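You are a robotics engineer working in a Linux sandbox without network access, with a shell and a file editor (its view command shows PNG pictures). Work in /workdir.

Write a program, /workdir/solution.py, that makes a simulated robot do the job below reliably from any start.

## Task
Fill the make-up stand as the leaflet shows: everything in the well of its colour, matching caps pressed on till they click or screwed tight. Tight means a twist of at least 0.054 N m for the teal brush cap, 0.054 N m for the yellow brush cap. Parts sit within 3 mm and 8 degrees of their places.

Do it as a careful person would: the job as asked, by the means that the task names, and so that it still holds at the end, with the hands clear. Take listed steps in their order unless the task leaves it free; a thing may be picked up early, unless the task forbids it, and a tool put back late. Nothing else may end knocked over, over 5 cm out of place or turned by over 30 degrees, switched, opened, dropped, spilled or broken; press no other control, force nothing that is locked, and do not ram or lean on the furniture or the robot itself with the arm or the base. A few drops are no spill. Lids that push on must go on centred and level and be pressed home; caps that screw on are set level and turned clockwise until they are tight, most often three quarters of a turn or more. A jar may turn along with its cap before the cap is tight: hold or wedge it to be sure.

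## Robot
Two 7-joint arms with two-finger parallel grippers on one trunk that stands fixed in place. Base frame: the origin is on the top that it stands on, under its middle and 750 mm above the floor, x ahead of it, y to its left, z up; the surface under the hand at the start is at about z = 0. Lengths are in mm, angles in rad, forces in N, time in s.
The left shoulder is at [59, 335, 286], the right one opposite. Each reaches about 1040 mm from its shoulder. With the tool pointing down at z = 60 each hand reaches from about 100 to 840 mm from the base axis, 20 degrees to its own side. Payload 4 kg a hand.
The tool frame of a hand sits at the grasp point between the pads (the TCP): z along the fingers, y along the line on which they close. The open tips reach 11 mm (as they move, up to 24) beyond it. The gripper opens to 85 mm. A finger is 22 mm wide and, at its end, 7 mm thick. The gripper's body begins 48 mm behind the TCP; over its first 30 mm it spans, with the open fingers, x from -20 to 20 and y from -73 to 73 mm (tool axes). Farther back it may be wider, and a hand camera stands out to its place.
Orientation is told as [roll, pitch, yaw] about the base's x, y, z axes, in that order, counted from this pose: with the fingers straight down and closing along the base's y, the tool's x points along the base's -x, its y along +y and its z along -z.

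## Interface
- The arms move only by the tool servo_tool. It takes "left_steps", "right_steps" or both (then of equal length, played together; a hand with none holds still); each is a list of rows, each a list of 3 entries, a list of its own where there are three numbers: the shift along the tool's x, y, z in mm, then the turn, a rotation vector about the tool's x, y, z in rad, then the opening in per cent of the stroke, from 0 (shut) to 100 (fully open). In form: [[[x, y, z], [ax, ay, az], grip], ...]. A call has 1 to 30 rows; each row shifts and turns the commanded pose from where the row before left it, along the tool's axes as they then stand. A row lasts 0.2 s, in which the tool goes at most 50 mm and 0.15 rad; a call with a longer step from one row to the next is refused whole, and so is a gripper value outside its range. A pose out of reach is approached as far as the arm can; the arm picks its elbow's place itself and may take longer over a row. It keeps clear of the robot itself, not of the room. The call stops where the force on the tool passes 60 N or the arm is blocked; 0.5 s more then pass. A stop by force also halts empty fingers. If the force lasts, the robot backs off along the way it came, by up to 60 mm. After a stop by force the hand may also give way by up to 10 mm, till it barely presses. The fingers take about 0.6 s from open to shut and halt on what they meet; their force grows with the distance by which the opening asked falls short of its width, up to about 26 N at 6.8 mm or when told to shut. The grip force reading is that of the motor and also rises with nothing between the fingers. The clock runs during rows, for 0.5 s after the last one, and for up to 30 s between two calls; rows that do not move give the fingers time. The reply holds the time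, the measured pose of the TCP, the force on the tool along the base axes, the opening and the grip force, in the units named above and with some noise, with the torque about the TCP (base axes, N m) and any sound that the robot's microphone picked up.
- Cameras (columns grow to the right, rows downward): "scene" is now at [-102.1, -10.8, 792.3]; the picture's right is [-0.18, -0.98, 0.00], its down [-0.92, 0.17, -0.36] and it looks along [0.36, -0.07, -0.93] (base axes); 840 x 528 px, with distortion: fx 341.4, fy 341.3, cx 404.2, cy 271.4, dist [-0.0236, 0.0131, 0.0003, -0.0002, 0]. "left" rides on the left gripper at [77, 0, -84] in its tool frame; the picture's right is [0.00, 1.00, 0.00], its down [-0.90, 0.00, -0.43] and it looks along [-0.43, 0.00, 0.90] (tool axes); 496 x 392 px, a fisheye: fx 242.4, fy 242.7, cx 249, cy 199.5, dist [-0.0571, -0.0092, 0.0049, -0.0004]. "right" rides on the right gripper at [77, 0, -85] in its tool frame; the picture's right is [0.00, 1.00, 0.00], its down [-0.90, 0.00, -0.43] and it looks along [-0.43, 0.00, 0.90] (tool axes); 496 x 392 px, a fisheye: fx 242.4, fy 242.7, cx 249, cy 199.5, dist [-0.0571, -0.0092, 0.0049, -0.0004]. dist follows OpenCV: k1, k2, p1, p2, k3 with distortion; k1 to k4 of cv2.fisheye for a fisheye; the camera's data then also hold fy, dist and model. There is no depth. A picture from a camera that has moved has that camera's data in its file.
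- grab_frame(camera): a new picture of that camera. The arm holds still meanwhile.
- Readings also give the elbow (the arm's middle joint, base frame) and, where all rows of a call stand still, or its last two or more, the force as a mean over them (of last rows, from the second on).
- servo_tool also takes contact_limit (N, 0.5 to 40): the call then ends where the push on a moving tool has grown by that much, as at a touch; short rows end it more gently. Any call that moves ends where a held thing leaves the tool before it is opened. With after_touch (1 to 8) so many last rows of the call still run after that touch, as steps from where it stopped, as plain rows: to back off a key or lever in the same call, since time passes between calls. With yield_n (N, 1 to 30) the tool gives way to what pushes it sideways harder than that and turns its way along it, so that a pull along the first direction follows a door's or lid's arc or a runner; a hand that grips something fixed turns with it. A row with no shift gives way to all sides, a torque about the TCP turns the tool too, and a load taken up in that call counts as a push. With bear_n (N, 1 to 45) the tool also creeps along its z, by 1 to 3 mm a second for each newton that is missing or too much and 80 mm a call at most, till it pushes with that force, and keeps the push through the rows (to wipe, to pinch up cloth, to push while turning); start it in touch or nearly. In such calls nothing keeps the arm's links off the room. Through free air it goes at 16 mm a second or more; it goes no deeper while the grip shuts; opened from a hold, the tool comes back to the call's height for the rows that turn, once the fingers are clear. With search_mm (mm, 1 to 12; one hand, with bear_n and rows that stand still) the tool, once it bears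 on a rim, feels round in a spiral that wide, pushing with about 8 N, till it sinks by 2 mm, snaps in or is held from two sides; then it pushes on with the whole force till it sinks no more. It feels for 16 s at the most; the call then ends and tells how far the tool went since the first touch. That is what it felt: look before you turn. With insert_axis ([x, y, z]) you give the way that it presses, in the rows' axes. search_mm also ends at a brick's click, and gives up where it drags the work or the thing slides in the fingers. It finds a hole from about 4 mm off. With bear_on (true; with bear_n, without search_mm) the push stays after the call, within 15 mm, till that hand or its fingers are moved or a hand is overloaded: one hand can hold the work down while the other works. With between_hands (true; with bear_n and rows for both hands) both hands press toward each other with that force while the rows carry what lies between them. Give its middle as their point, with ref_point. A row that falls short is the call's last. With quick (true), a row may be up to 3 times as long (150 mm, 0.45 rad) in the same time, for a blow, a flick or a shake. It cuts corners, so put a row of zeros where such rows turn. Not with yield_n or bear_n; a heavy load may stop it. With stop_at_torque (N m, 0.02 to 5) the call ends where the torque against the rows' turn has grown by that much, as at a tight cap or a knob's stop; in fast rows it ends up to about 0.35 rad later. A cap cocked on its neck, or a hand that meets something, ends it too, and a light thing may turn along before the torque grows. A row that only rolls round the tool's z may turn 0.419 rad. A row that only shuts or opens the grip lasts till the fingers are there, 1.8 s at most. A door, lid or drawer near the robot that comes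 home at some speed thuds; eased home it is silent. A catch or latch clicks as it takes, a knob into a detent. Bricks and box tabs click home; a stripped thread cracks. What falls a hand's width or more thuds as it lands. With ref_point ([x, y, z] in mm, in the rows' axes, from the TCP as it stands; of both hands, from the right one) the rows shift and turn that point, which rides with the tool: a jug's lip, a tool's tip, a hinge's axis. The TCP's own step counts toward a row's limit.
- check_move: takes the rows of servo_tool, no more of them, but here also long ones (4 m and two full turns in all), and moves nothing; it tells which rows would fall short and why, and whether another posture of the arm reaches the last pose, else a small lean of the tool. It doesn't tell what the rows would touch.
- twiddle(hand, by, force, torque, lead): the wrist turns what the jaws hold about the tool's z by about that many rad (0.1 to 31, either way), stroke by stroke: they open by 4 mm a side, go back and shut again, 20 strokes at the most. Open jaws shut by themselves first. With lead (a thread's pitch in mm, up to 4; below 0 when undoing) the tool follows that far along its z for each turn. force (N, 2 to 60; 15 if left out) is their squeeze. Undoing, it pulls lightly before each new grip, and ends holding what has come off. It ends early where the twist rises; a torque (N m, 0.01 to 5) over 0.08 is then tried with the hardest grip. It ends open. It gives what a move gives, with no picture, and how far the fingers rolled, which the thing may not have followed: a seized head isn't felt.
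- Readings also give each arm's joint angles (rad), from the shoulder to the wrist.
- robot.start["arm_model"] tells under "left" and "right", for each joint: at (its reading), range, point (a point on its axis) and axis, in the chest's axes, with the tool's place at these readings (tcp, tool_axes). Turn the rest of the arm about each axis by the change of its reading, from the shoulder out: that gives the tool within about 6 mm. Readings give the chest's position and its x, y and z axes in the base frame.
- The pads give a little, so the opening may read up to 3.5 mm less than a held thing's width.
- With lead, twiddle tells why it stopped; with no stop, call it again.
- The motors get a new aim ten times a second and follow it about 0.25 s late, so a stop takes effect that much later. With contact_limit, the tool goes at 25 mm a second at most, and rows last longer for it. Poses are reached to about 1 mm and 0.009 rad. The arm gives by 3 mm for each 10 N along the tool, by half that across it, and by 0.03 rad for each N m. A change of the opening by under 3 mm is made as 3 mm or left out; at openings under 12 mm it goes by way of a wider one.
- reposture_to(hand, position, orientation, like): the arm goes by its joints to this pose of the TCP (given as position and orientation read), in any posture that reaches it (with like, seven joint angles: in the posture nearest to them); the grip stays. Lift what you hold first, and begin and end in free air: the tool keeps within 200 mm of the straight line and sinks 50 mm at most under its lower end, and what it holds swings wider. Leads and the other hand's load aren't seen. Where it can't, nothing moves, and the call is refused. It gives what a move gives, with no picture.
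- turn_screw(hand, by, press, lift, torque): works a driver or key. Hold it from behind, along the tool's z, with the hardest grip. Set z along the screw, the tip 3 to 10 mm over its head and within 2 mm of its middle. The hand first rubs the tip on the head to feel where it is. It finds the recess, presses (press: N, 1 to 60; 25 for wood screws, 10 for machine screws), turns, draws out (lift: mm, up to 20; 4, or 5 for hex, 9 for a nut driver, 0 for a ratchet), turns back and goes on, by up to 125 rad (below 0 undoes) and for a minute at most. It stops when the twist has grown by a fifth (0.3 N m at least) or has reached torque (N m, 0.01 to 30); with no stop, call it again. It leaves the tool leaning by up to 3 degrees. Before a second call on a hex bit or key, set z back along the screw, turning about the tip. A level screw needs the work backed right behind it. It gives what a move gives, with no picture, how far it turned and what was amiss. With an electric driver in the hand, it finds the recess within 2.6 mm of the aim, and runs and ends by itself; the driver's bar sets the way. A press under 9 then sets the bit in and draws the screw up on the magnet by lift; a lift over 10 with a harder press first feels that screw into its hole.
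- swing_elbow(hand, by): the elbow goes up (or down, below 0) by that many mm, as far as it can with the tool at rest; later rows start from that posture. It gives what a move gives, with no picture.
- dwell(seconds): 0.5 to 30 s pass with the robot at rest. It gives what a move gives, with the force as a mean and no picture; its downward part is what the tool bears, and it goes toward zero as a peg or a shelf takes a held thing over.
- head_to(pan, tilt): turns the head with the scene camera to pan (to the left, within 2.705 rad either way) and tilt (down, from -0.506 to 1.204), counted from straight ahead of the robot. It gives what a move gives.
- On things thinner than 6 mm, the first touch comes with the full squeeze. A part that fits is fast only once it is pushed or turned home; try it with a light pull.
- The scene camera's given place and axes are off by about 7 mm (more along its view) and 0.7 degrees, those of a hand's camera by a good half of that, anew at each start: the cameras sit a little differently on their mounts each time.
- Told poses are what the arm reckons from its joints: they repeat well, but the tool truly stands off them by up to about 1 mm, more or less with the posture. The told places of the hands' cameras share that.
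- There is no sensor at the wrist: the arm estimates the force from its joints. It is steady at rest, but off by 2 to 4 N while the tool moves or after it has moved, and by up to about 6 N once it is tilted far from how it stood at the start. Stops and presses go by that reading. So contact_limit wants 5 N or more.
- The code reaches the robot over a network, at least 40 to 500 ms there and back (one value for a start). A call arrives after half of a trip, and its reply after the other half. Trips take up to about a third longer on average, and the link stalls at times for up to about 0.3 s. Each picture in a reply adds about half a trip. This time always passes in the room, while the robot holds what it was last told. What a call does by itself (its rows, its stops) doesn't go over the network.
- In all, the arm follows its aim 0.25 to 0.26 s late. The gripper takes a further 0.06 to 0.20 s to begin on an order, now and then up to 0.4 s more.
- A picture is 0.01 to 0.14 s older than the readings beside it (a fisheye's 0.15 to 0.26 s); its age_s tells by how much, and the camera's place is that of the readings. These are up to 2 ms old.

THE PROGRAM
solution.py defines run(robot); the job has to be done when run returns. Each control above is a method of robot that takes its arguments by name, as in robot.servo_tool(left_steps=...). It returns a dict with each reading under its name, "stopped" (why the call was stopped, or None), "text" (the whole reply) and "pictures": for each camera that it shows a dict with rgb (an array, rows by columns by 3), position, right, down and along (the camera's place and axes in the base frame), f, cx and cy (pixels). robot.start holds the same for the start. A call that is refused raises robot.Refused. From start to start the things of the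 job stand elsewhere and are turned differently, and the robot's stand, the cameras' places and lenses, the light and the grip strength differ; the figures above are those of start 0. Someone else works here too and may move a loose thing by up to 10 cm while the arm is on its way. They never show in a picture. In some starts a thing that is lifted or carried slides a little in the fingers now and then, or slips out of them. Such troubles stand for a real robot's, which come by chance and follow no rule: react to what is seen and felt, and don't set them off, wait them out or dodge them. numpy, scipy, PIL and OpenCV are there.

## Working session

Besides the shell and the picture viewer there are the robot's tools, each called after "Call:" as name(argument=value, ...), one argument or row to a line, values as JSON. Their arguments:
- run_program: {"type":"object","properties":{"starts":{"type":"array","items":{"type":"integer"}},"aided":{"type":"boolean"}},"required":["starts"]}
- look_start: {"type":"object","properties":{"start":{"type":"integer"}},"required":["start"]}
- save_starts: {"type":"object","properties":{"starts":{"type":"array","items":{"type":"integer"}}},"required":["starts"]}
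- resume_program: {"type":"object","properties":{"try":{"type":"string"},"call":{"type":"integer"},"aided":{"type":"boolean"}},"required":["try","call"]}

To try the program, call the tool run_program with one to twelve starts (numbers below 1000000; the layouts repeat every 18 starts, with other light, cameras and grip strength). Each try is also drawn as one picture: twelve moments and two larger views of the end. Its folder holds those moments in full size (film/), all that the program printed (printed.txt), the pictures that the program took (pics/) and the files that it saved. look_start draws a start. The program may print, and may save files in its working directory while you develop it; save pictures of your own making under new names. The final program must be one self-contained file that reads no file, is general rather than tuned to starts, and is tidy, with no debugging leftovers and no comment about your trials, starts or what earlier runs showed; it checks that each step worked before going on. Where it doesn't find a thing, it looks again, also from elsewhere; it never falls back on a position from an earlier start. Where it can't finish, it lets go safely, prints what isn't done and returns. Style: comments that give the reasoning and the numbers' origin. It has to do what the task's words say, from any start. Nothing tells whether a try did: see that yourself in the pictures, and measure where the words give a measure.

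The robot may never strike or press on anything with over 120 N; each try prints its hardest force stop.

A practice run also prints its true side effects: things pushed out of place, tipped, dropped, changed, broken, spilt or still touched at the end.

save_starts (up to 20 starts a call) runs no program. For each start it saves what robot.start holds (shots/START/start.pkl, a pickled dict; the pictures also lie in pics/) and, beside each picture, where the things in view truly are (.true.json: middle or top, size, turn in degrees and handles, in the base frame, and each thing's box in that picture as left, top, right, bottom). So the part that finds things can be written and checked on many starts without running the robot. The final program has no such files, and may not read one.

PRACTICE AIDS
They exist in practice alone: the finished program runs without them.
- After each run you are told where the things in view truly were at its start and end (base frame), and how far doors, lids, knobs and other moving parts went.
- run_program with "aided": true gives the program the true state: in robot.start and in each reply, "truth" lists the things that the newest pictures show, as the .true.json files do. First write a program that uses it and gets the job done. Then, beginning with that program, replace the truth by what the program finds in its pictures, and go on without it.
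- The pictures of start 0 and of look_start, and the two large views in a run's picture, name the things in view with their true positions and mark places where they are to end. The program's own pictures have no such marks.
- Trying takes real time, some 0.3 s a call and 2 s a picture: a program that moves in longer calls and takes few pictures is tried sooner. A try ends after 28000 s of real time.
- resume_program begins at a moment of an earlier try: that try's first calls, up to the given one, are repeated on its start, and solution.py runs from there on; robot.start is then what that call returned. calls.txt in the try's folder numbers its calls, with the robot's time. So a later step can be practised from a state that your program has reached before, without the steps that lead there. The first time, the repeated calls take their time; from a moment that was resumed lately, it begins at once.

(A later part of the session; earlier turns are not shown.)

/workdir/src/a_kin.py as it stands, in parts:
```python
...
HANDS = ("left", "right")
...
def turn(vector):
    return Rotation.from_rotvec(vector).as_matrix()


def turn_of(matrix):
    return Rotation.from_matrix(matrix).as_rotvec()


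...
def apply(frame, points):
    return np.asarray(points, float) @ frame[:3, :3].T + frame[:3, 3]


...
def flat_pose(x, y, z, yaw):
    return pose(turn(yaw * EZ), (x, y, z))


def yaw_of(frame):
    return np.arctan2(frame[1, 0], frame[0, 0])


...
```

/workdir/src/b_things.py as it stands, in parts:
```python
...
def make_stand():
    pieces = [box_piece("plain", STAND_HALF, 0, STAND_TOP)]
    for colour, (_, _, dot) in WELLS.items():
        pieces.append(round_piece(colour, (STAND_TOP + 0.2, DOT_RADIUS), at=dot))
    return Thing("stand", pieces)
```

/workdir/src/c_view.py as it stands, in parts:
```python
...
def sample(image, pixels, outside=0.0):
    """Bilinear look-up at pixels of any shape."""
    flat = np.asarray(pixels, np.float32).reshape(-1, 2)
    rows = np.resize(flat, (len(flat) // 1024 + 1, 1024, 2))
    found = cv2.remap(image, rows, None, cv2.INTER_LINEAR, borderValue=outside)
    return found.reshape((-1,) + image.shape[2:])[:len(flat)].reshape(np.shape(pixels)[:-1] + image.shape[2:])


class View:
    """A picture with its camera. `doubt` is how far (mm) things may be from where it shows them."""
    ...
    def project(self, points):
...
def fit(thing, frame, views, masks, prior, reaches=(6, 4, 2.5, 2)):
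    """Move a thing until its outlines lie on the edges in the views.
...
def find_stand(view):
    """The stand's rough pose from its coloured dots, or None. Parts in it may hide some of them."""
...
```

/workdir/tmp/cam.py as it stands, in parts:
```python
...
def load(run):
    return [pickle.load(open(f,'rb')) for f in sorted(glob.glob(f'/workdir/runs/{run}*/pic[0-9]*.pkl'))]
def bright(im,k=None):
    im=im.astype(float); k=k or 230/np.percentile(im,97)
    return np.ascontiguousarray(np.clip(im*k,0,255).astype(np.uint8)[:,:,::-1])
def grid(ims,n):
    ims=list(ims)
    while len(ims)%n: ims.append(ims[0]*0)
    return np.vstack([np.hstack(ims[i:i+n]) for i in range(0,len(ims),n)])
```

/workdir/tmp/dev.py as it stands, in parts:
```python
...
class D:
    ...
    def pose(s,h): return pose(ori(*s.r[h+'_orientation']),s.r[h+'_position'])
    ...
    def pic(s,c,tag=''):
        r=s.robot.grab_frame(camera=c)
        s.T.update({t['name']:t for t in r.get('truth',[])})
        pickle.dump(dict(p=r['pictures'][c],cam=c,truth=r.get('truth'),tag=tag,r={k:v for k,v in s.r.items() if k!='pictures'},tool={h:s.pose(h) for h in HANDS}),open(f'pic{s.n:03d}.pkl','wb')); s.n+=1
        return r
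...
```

View /workdir/tmp/m.png

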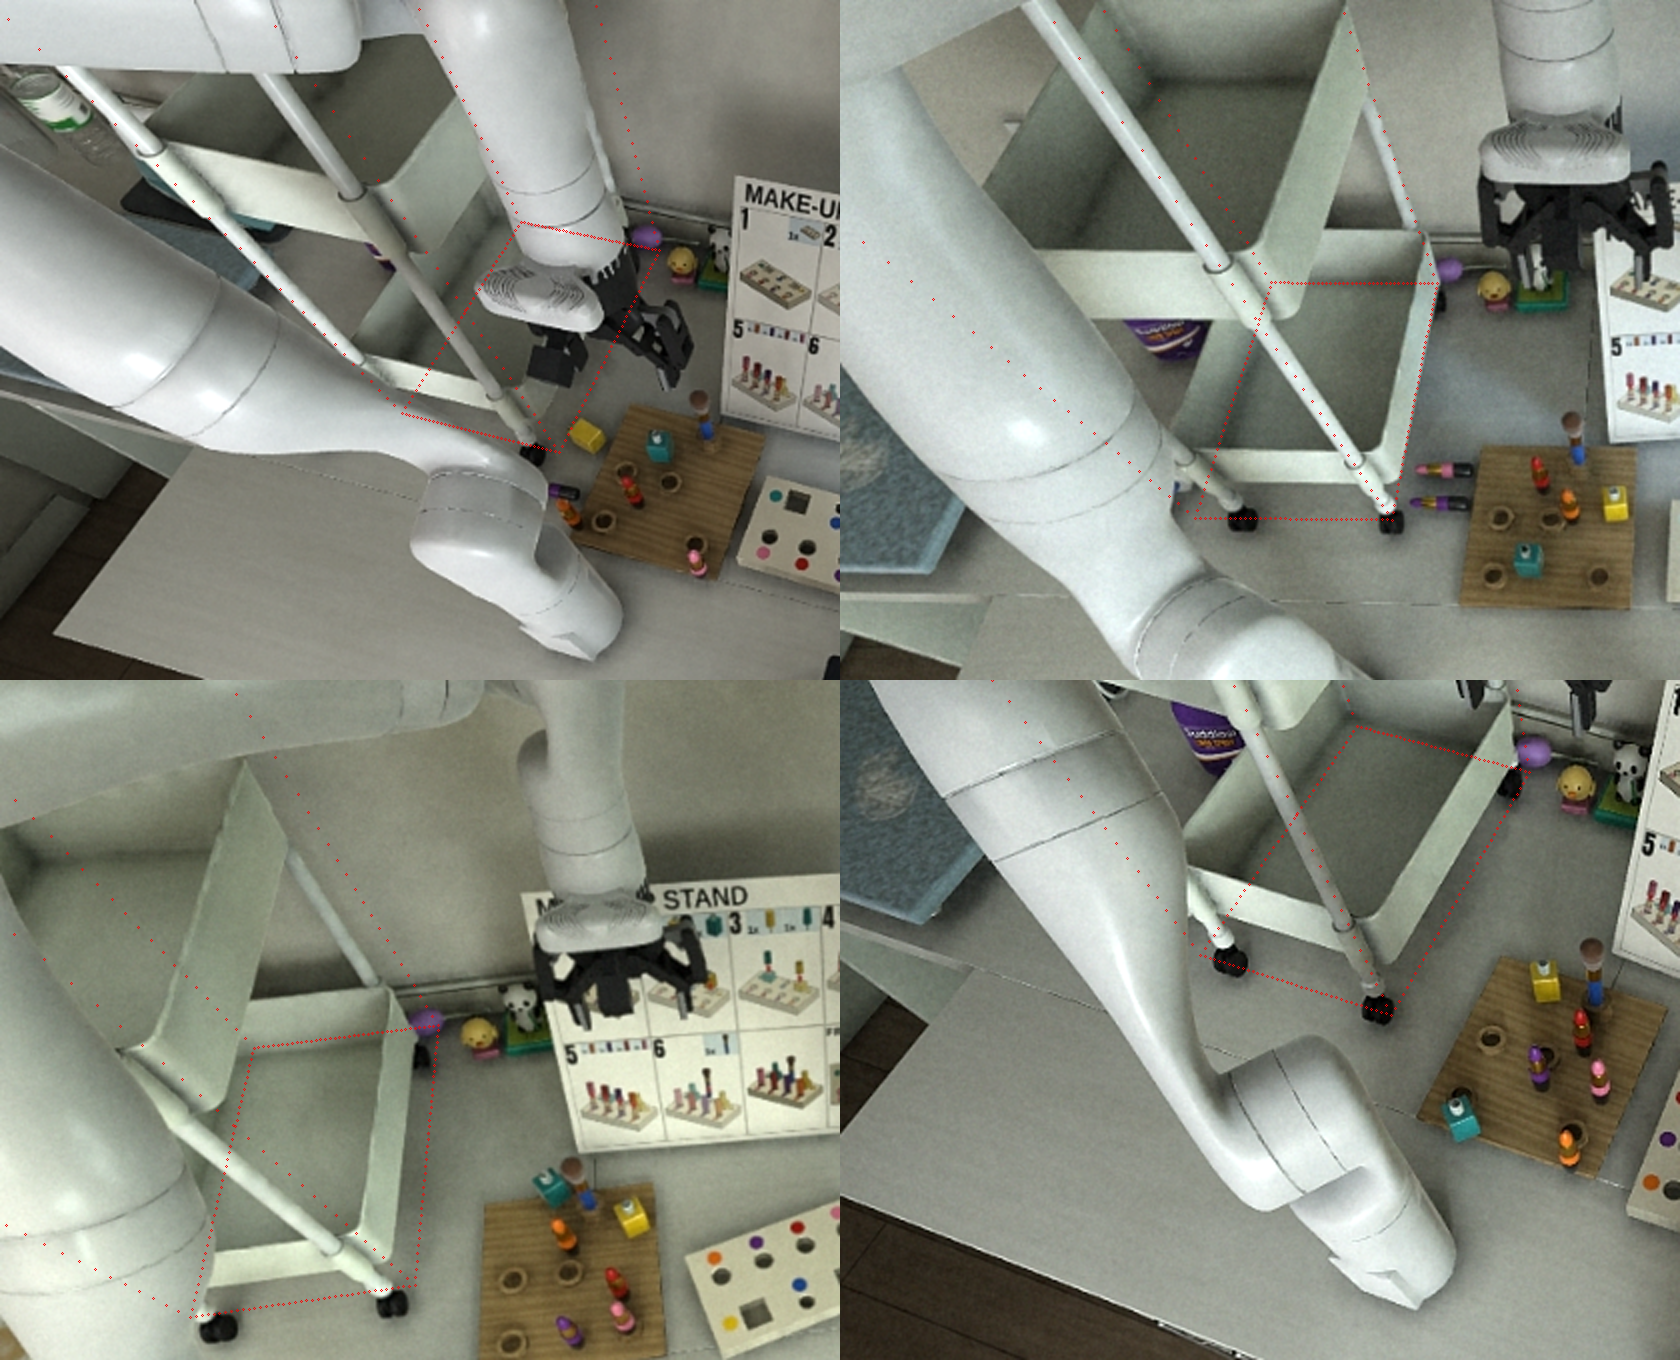

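```bash
cd /workdir
cat >> src/c_view.py <<'E'


def solve_mount(views, stand):
    """How a hand camera sits off its told place, from views of the stand; and the worst misfit (mm).

    Turning the hand moves the stand's seeming place round a circle as wide as the camera's error.
    The arm's own error, which differs a little from view to view, is solved along with it.
    """
    edges = []
    for view in views:
        view.frame = view.told
        frame = find_stand(view)
        if frame is None:
            return np.eye(4), np.inf
        frame = fit(stand, frame, [view], [view.usable], no_prior)
        edges.append(view.edges(stand, frame, view.usable, 2))

    def misfit(x):
        mount, place = pose(turn(x[3:6] / 1000), x[:3]), flat_pose(x[6], x[7], 0, x[8])
        errors = [x[:3] / 4, x[3:6] / 5]        # the mount is within some mm and mrad of the told one
        for view, (points, edge, normal), slip in zip(views, edges, x[9:].reshape(-1, 6)):
            view.frame = view.told @ mount @ pose(turn(slip[3:] * 0.001), slip[:3] * 0.25)
            error = ((view.project(apply(place, points)) - edge) * normal).sum(1)
            errors += [(error - error.mean()) / 0.4, slip]
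        return np.concatenate(errors)

    start = np.zeros(9 + 6 * len(views))
    start[6:9] = *frame[:2, 3], yaw_of(frame)
    x = least_squares(misfit, start).x
    mount = pose(turn(x[3:6] / 1000), x[:3])
    for view in views:
        view.frame = view.told @ mount
    return mount, 0.25 * abs(x[9:]).max()
E
cd tmp; cat > data.py <<'E'
import sys,time,os;sys.path.insert(0,'/workdir/src')
from c_view import *
import cam,pickle
np.set_printoptions(precision=2,suppress=True,linewidth=170)
RUNS={i:('005' if i in(3,5,14,15) else '006')+f'_start{i}/' for i in range(18) if i not in (9,10)}
def raw(i):
    import glob
    return [pickle.load(open(f,'rb')) for f in sorted(glob.glob(f'/workdir/runs/{RUNS[i]}pic[0-9]*.pkl'))]
def truth(D): return {t['name']:t for d in D for t in d['truth']}
def mounts(i): return pickle.load(open('/workdir/tmp/mounts.pkl','rb'))[i]
E
cat > t8.py <<'E'
from data import *
M={};st=make_stand()
for i in RUNS:
    D=raw(i);M[i]={};t=truth(D)['make-up stand'];o=[]
    for h in HANDS:
        V=[View(d['p'],np.eye(4),.4) for d in D if d['cam']==h and d['tag']=='stand']+[View(d['p'],np.eye(4),.4) for d in D if d['cam']==h and d['tag']=='board'][2:]
        m,e=solve_mount(V,st);M[i][h]=m
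        f=fit(st,find_stand(V[0]),V[:3],[v.usable for v in V[:3]],no_prior)
        o+=[m[:3,3],turn_of(m[:3,:3])*1000,round(e,2),f[:2,3]-t['centre'][:2],round(np.degrees(yaw_of(f))-t['yaw'],2),'|']
    print(i,*o)
pickle.dump(M,open('mounts.pkl','wb'))
E
python3 t8.py; cat > t9.py <<'E'
from data import *
def orth(v,x0,x1,y0,y1,z,s=2,org=(0,0)):
    X,Y=np.meshgrid(np.arange(x1,x0,-1/s),np.arange(y1,y0,-1/s),indexing='ij')
    o=cam.bright(sample(v.rgb,v.project(np.stack([X+org[0],Y+org[1],X*0+z],-1)))**.7,220)
    o[((X%50==0)&(Y%2==0))|((Y%50==0)&(X%2==0))]=(255,0,0)
    return o
D=raw(2);M=mounts(2);V=[View(d['p'],M[d['cam']],.4) for d in D]
a=[orth(V[1],-120,120,-120,120,20,org=(310,240)),orth(V[5],-120,120,-120,120,18,org=(310,-260)),orth(V[1],-120,120,-120,120,20,org=(310,440))]
D=raw(13);M=mounts(13);W=[View(d['p'],M[d['cam']],.4) for d in D]
a+=[orth(W[1],-120,120,-120,120,20,org=(310,440))]
b=[cv2.resize(cam.bright(v.rgb[::-1,::-1]**.7,200),(640,506)) for v in V[:6]]
cv2.imwrite('m.png',np.vstack([np.hstack(a),cam.grid(b,3)]))
E
python3 t9.py
```

```text
0 [0.51 4.28 2.27] [-5.43 -4.58 -3.38] 0.37 [ 0.31 -0.5 ] 0.38 | [ 2.15 -1.73 -7.05] [-0.24 -5.17 -4.23] 0.18 [ 0.15 -0.68] 0.37 |
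1 [-0.79 -0.72 -0.32] [-3.09  3.78 -0.02] 0.38 [-0.99  0.88] -0.49 | [ 3.58 -4.68 -1.55] [-0.91 -8.13  3.84] 0.24 [-1.21  0.15] -0.46 |
2 [-5.29 -0.29 -7.13] [-11.24   2.72   1.93] 0.27 [-0.08  0.08] 0.32 | [-2.44 -1.    0.66] [-4.25  5.77 -0.86] 0.12 [-0.95  0.07] 0.21 |
3 [-0.89  5.59 -9.64] [-4.4   5.06 -4.26] 0.24 [-0.66  0.47] -0.25 | [ 3.5  -2.35 -0.49] [ 1.7  -5.12 -1.73] 0.42 [-0.7  -0.71] -0.45 |
4 [ 4.48 -1.05  5.13] [-3.36  1.66  6.73] 0.2 [-0.73  0.39] -0.3 | [-0.59  0.22 -6.12] [-7.93  5.12 10.54] 0.25 [-1.8   2.24] -0.02 |
5 [ 0.74  1.11 -6.92] [-1.16 12.79 -6.73] 0.55 [ 0.4  -0.97] 0.43 | [-0.62 -3.73 -1.52] [ 4.67 -4.04  8.09] 0.47 [ 0.38 -1.28] -0.18 |
6 [2.89 3.42 5.35] [-3.78  7.13 -4.37] 0.59 [-0.25 -0.39] 0.63 | [ 3.77 -1.6  -4.08] [-3.45 -4.55  3.86] 0.42 [-0.42 -1.16] 0.01 |
7 [2.44 2.01 1.07] [-1.64 -2.04  0.61] 0.26 [-0.64 -0.03] -0.38 | [ 3.05  0.69 -5.43] [-5.01  0.13  0.7 ] 0.5 [-1.13 -0.32] -0.57 |
8 [ 3.56 -1.4   0.77] [ 1.34  1.79 -1.19] 0.45 [-0.32  0.36] -0.1 | [-0.42  2.55 -9.31] [-0.74  3.93  1.1 ] 0.36 [-0.5   0.74] -0.28 |
11 [3.62 2.33 2.25] [-2.12 -6.8   2.21] 0.46 [0.15 0.35] -0.4 | [ 4.28  3.   -0.58] [-1.76 -3.46 -1.97] 0.51 [-1.25  1.26] -0.72 |
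12 [1.11 0.07 2.22] [-7.06  0.47  3.4 ] 0.22 [ 0.34 -0.44] -0.18 | [-0.33 -4.11  0.5 ] [-3.31 -0.82 -4.73] 0.16 [0.15 0.12] -0.13 |
13 [-0.4  -2.86 -4.01] [-0.58  6.17 -2.83] 0.52 [-0.19  0.33] 0.26 | [1.08 0.5  0.41] [-7.27 -8.47  9.61] 0.38 [-0.76 -0.24] -0.51 |
14 [ 0.21  0.31 -0.01] [-0.89 -1.53  5.4 ] 0.32 [ 0.05 -0.09] 0.28 | [ 2.58 -3.09  1.76] [-2.95  7.27  2.39] 0.21 [ 1.01 -0.59] 0.19 |
15 [-1.23  0.16 -9.61] [-6.15  1.27 -3.15] 0.2 [-0.51 -0.3 ] -0.36 | [ 1.16 -2.45 -3.21] [-6.14  0.31 -0.21] 0.18 [ 0.69 -0.16] -0.38 |
16 [ 2.4  -1.4  -3.33] [ 0.64 -0.05 -2.16] 0.23 [-0.1   0.09] -0.31 | [3.32 1.9  1.04] [-8.77  0.01 -1.37] 0.25 [-0.15 -0.35] -0.5 |
17 [0.86 2.05 0.25] [0.7  2.09 4.19] 0.29 [-0.44  1.03] -0.38 | [4.89 5.34 8.2 ] [-0.67 -2.76 -3.06] 0.41 [-0.33  1.49] -0.42 |
```

View /workdir/tmp/m.png

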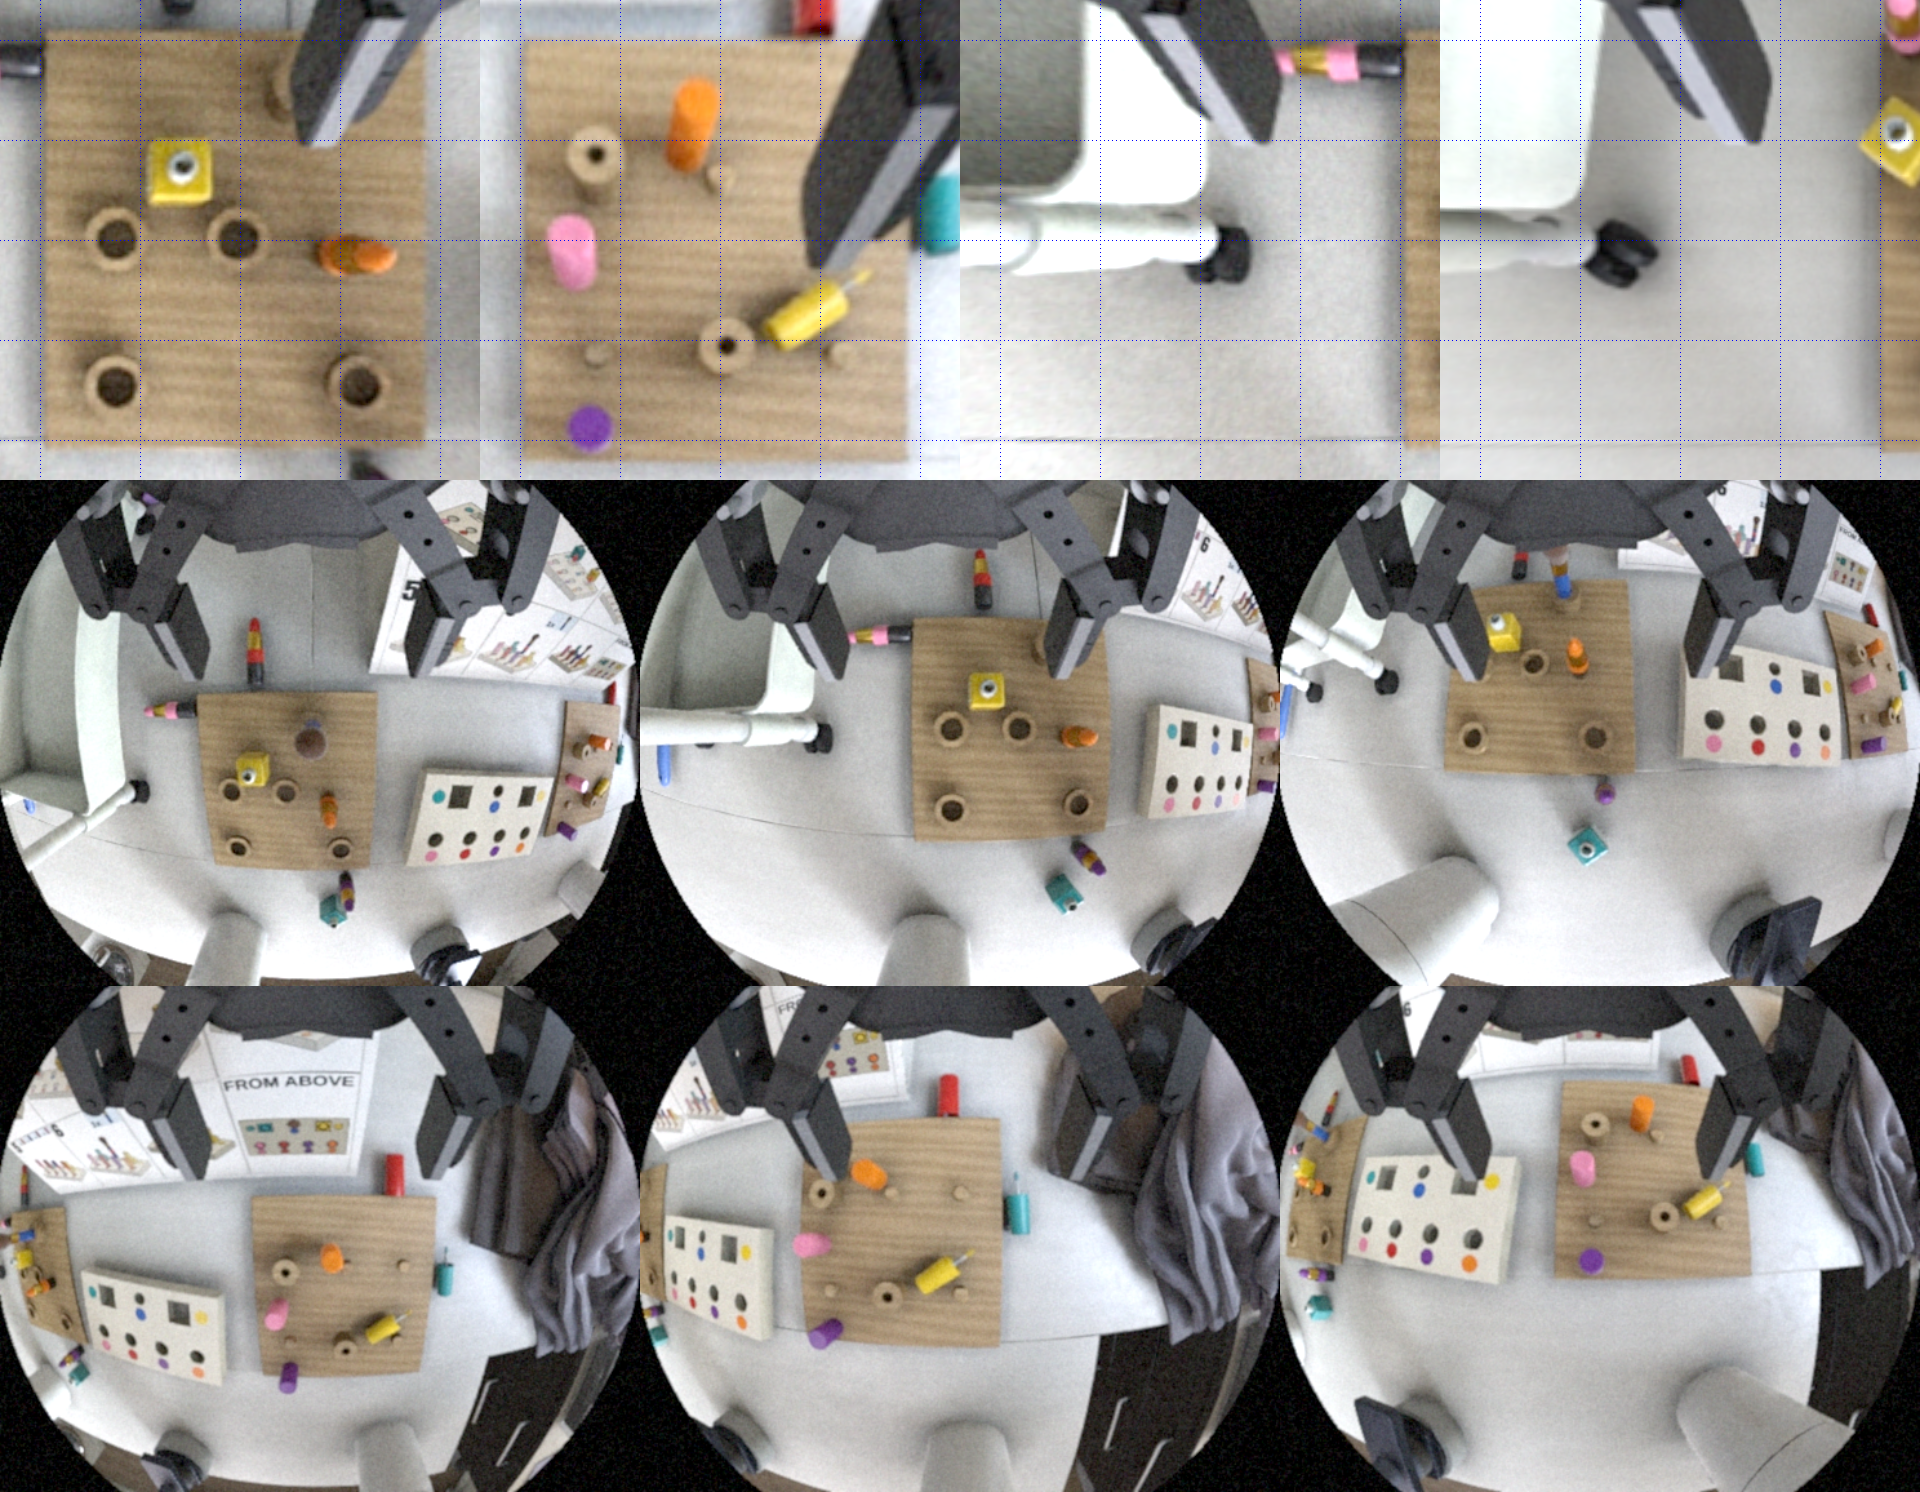

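```bash
cd /workdir/tmp; cat > t9.py <<'E'
from data import *
def gridl(o,X,Y,k=50):
    o[((X%k==0)&(Y%2==0))|((Y%k==0)&(X%2==0))]=(255,0,0);return o
A={};L=[]
for i in (0,1,2,4,6,11,12,14,15,17):
    D=raw(i);M=mounts(i);T=truth(D);b=np.array(T['blue blusher brush']['centre'][:2])+(-75,30)
    lf=T['make-up stand leaflet']
    for d in D:
        if d['tag']!='board':continue
        v=View(d['p'],M[d['cam']],.4);A.setdefault(d['cam'],[]).append((v,b-(0,500*(d['cam']=='right'))))
    L.append((View(cam.start(i)['pictures']['scene'],np.eye(4),5),flat_pose(*lf['centre'][:2],0,np.radians(lf['yaw']+90))))
    for h in HANDS:L.append((View(cam.start(i)['pictures'][h],M[h],5),flat_pose(*lf['centre'][:2],0,np.radians(lf['yaw']+90))))
def mean(h,X,Y,z): return np.median([sample(v.rgb,v.project(np.stack([X+o[0],Y+o[1],X*0+z],-1))) for v,o in A[h]],0)
for h,c in (('left',(0,62)),('left',(-75,-62)),('right',(35,62)),('right',(-55,0)),('right',(-58,62)),('right',(30,0))):
    X,Y=np.meshgrid(np.arange(20,-20,-.5)+c[0],np.arange(20,-20,-.5)+c[1],indexing='ij')
    zs=np.arange(8,42,2);print(h,c,zs[np.argmax([(np.array(np.gradient(mean(h,X,Y,z).mean(2)))**4).mean() for z in zs])])
X,Y=np.meshgrid(np.arange(120,-120,-.5),np.arange(120,-120,-.5),indexing='ij')
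a=[gridl(cam.bright(mean(h,X,Y,z),330),X,Y,25) for h,z in (('left',18),('left',32),('right',16),('right',34))]
U,W=np.meshgrid(np.arange(240,-240,-.5),np.arange(340,-20,-.5))
sl=np.arctan2(265,190)
b=[]
for v,F in (L[8],L[14]):
    P=apply(F,np.stack([-96+W*np.cos(sl),U,W*np.sin(sl)],-1));b.append(gridl(cam.bright(sample(v.rgb,v.project(P))),U,W))
cv2.imwrite('m.png',np.vstack([np.hstack(a),np.hstack(b)]))
E
python3 t9.py
```

```text
left (0, 62) 16
left (-75, -62) 16
right (35, 62) 34
right (-55, 0) 34
right (-58, 62) 12
right (30, 0) 16
```

View /workdir/tmp/m.png

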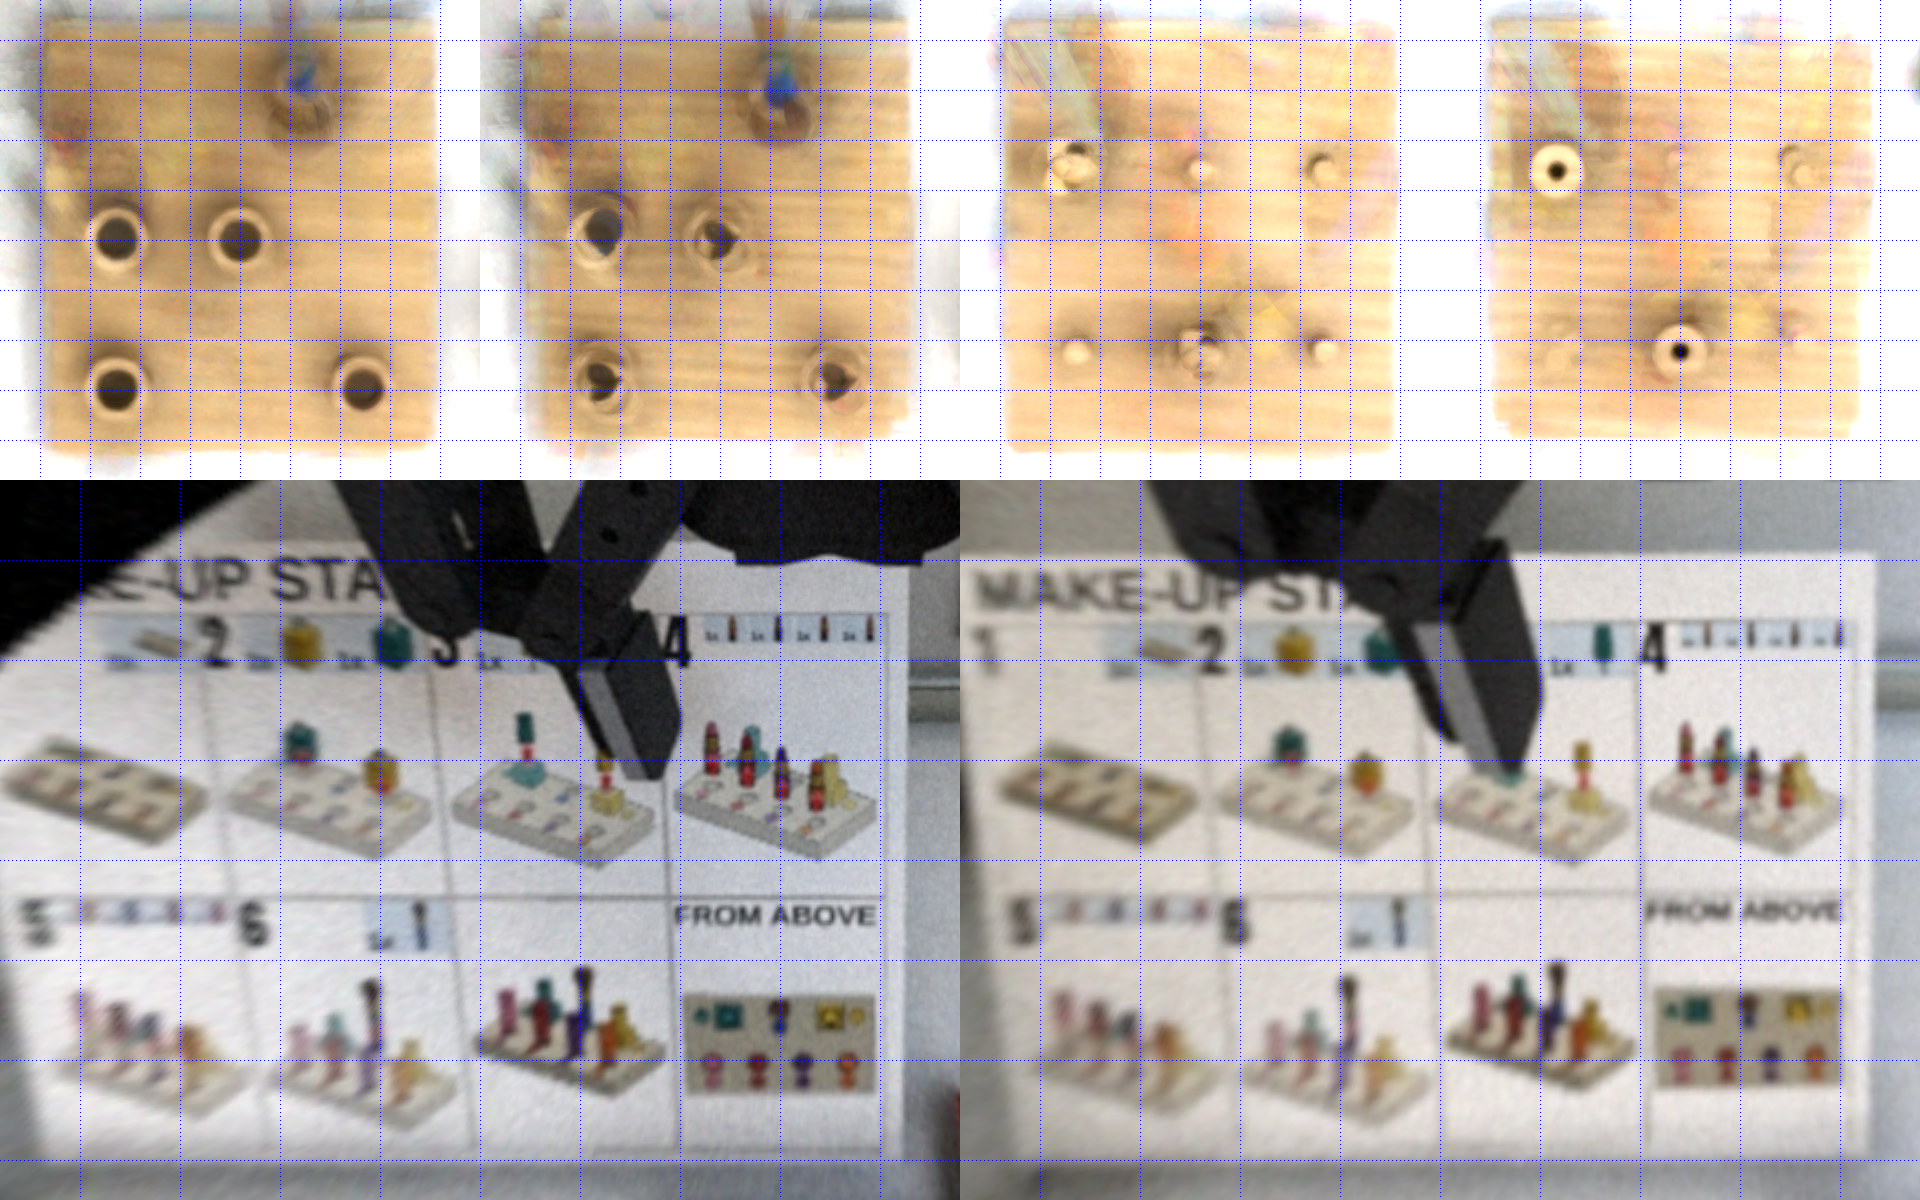

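```bash
cd /workdir/tmp; cat > t9.py <<'E'
from data import *
def gridl(o,X,Y,k=50):
    o[((X%k==0)&(Y%2==0))|((Y%k==0)&(X%2==0))]=(255,0,0);return o
U,W=np.meshgrid(np.arange(240,-240,-.5),np.arange(320,-20,-.5))
sl=np.radians(62);b=[];c=[]
X,Y=np.meshgrid(np.arange(420,-260,-1),np.arange(500,-200,-1),indexing='ij')
for i in (0,1,2,4,6,11,12,14,15,17):
    D=raw(i);M=mounts(i);T=truth(D);lf=T['make-up stand leaflet'];o=np.array(T['blue blusher brush']['centre'][:2])+(-75,30)
    F=flat_pose(*lf['centre'][:2],0,np.radians(lf['yaw']+90));P=apply(F,np.stack([-96+W*np.cos(sl),U,W*np.sin(sl)+2],-1))
    for h,p in [(h,cam.start(i)['pictures'][h]) for h in HANDS]+[(d['cam'],d['p']) for d in D[:4]]:
        v=View(p,M[h],5);v.rgb[235:,:170]=np.nan;v.rgb[235:,320:]=np.nan;v.rgb[340:]=np.nan;v.rgb[v.usable==0]=np.nan
        b.append(sample(v.rgb,v.project(P),(np.nan,)*3));c.append(sample(v.rgb,v.project(np.stack([X+o[0],Y+o[1],X*0+15],-1)),(np.nan,)*3))
cv2.imwrite('m.png',np.hstack([gridl(cam.bright(np.nan_to_num(np.nanmedian(b,0))),U,W),gridl(cam.bright(np.nan_to_num(np.nanmedian(c,0))),X,Y)]))
E
python3 t9.py 2>/dev/null
```

```text
(no output)
```

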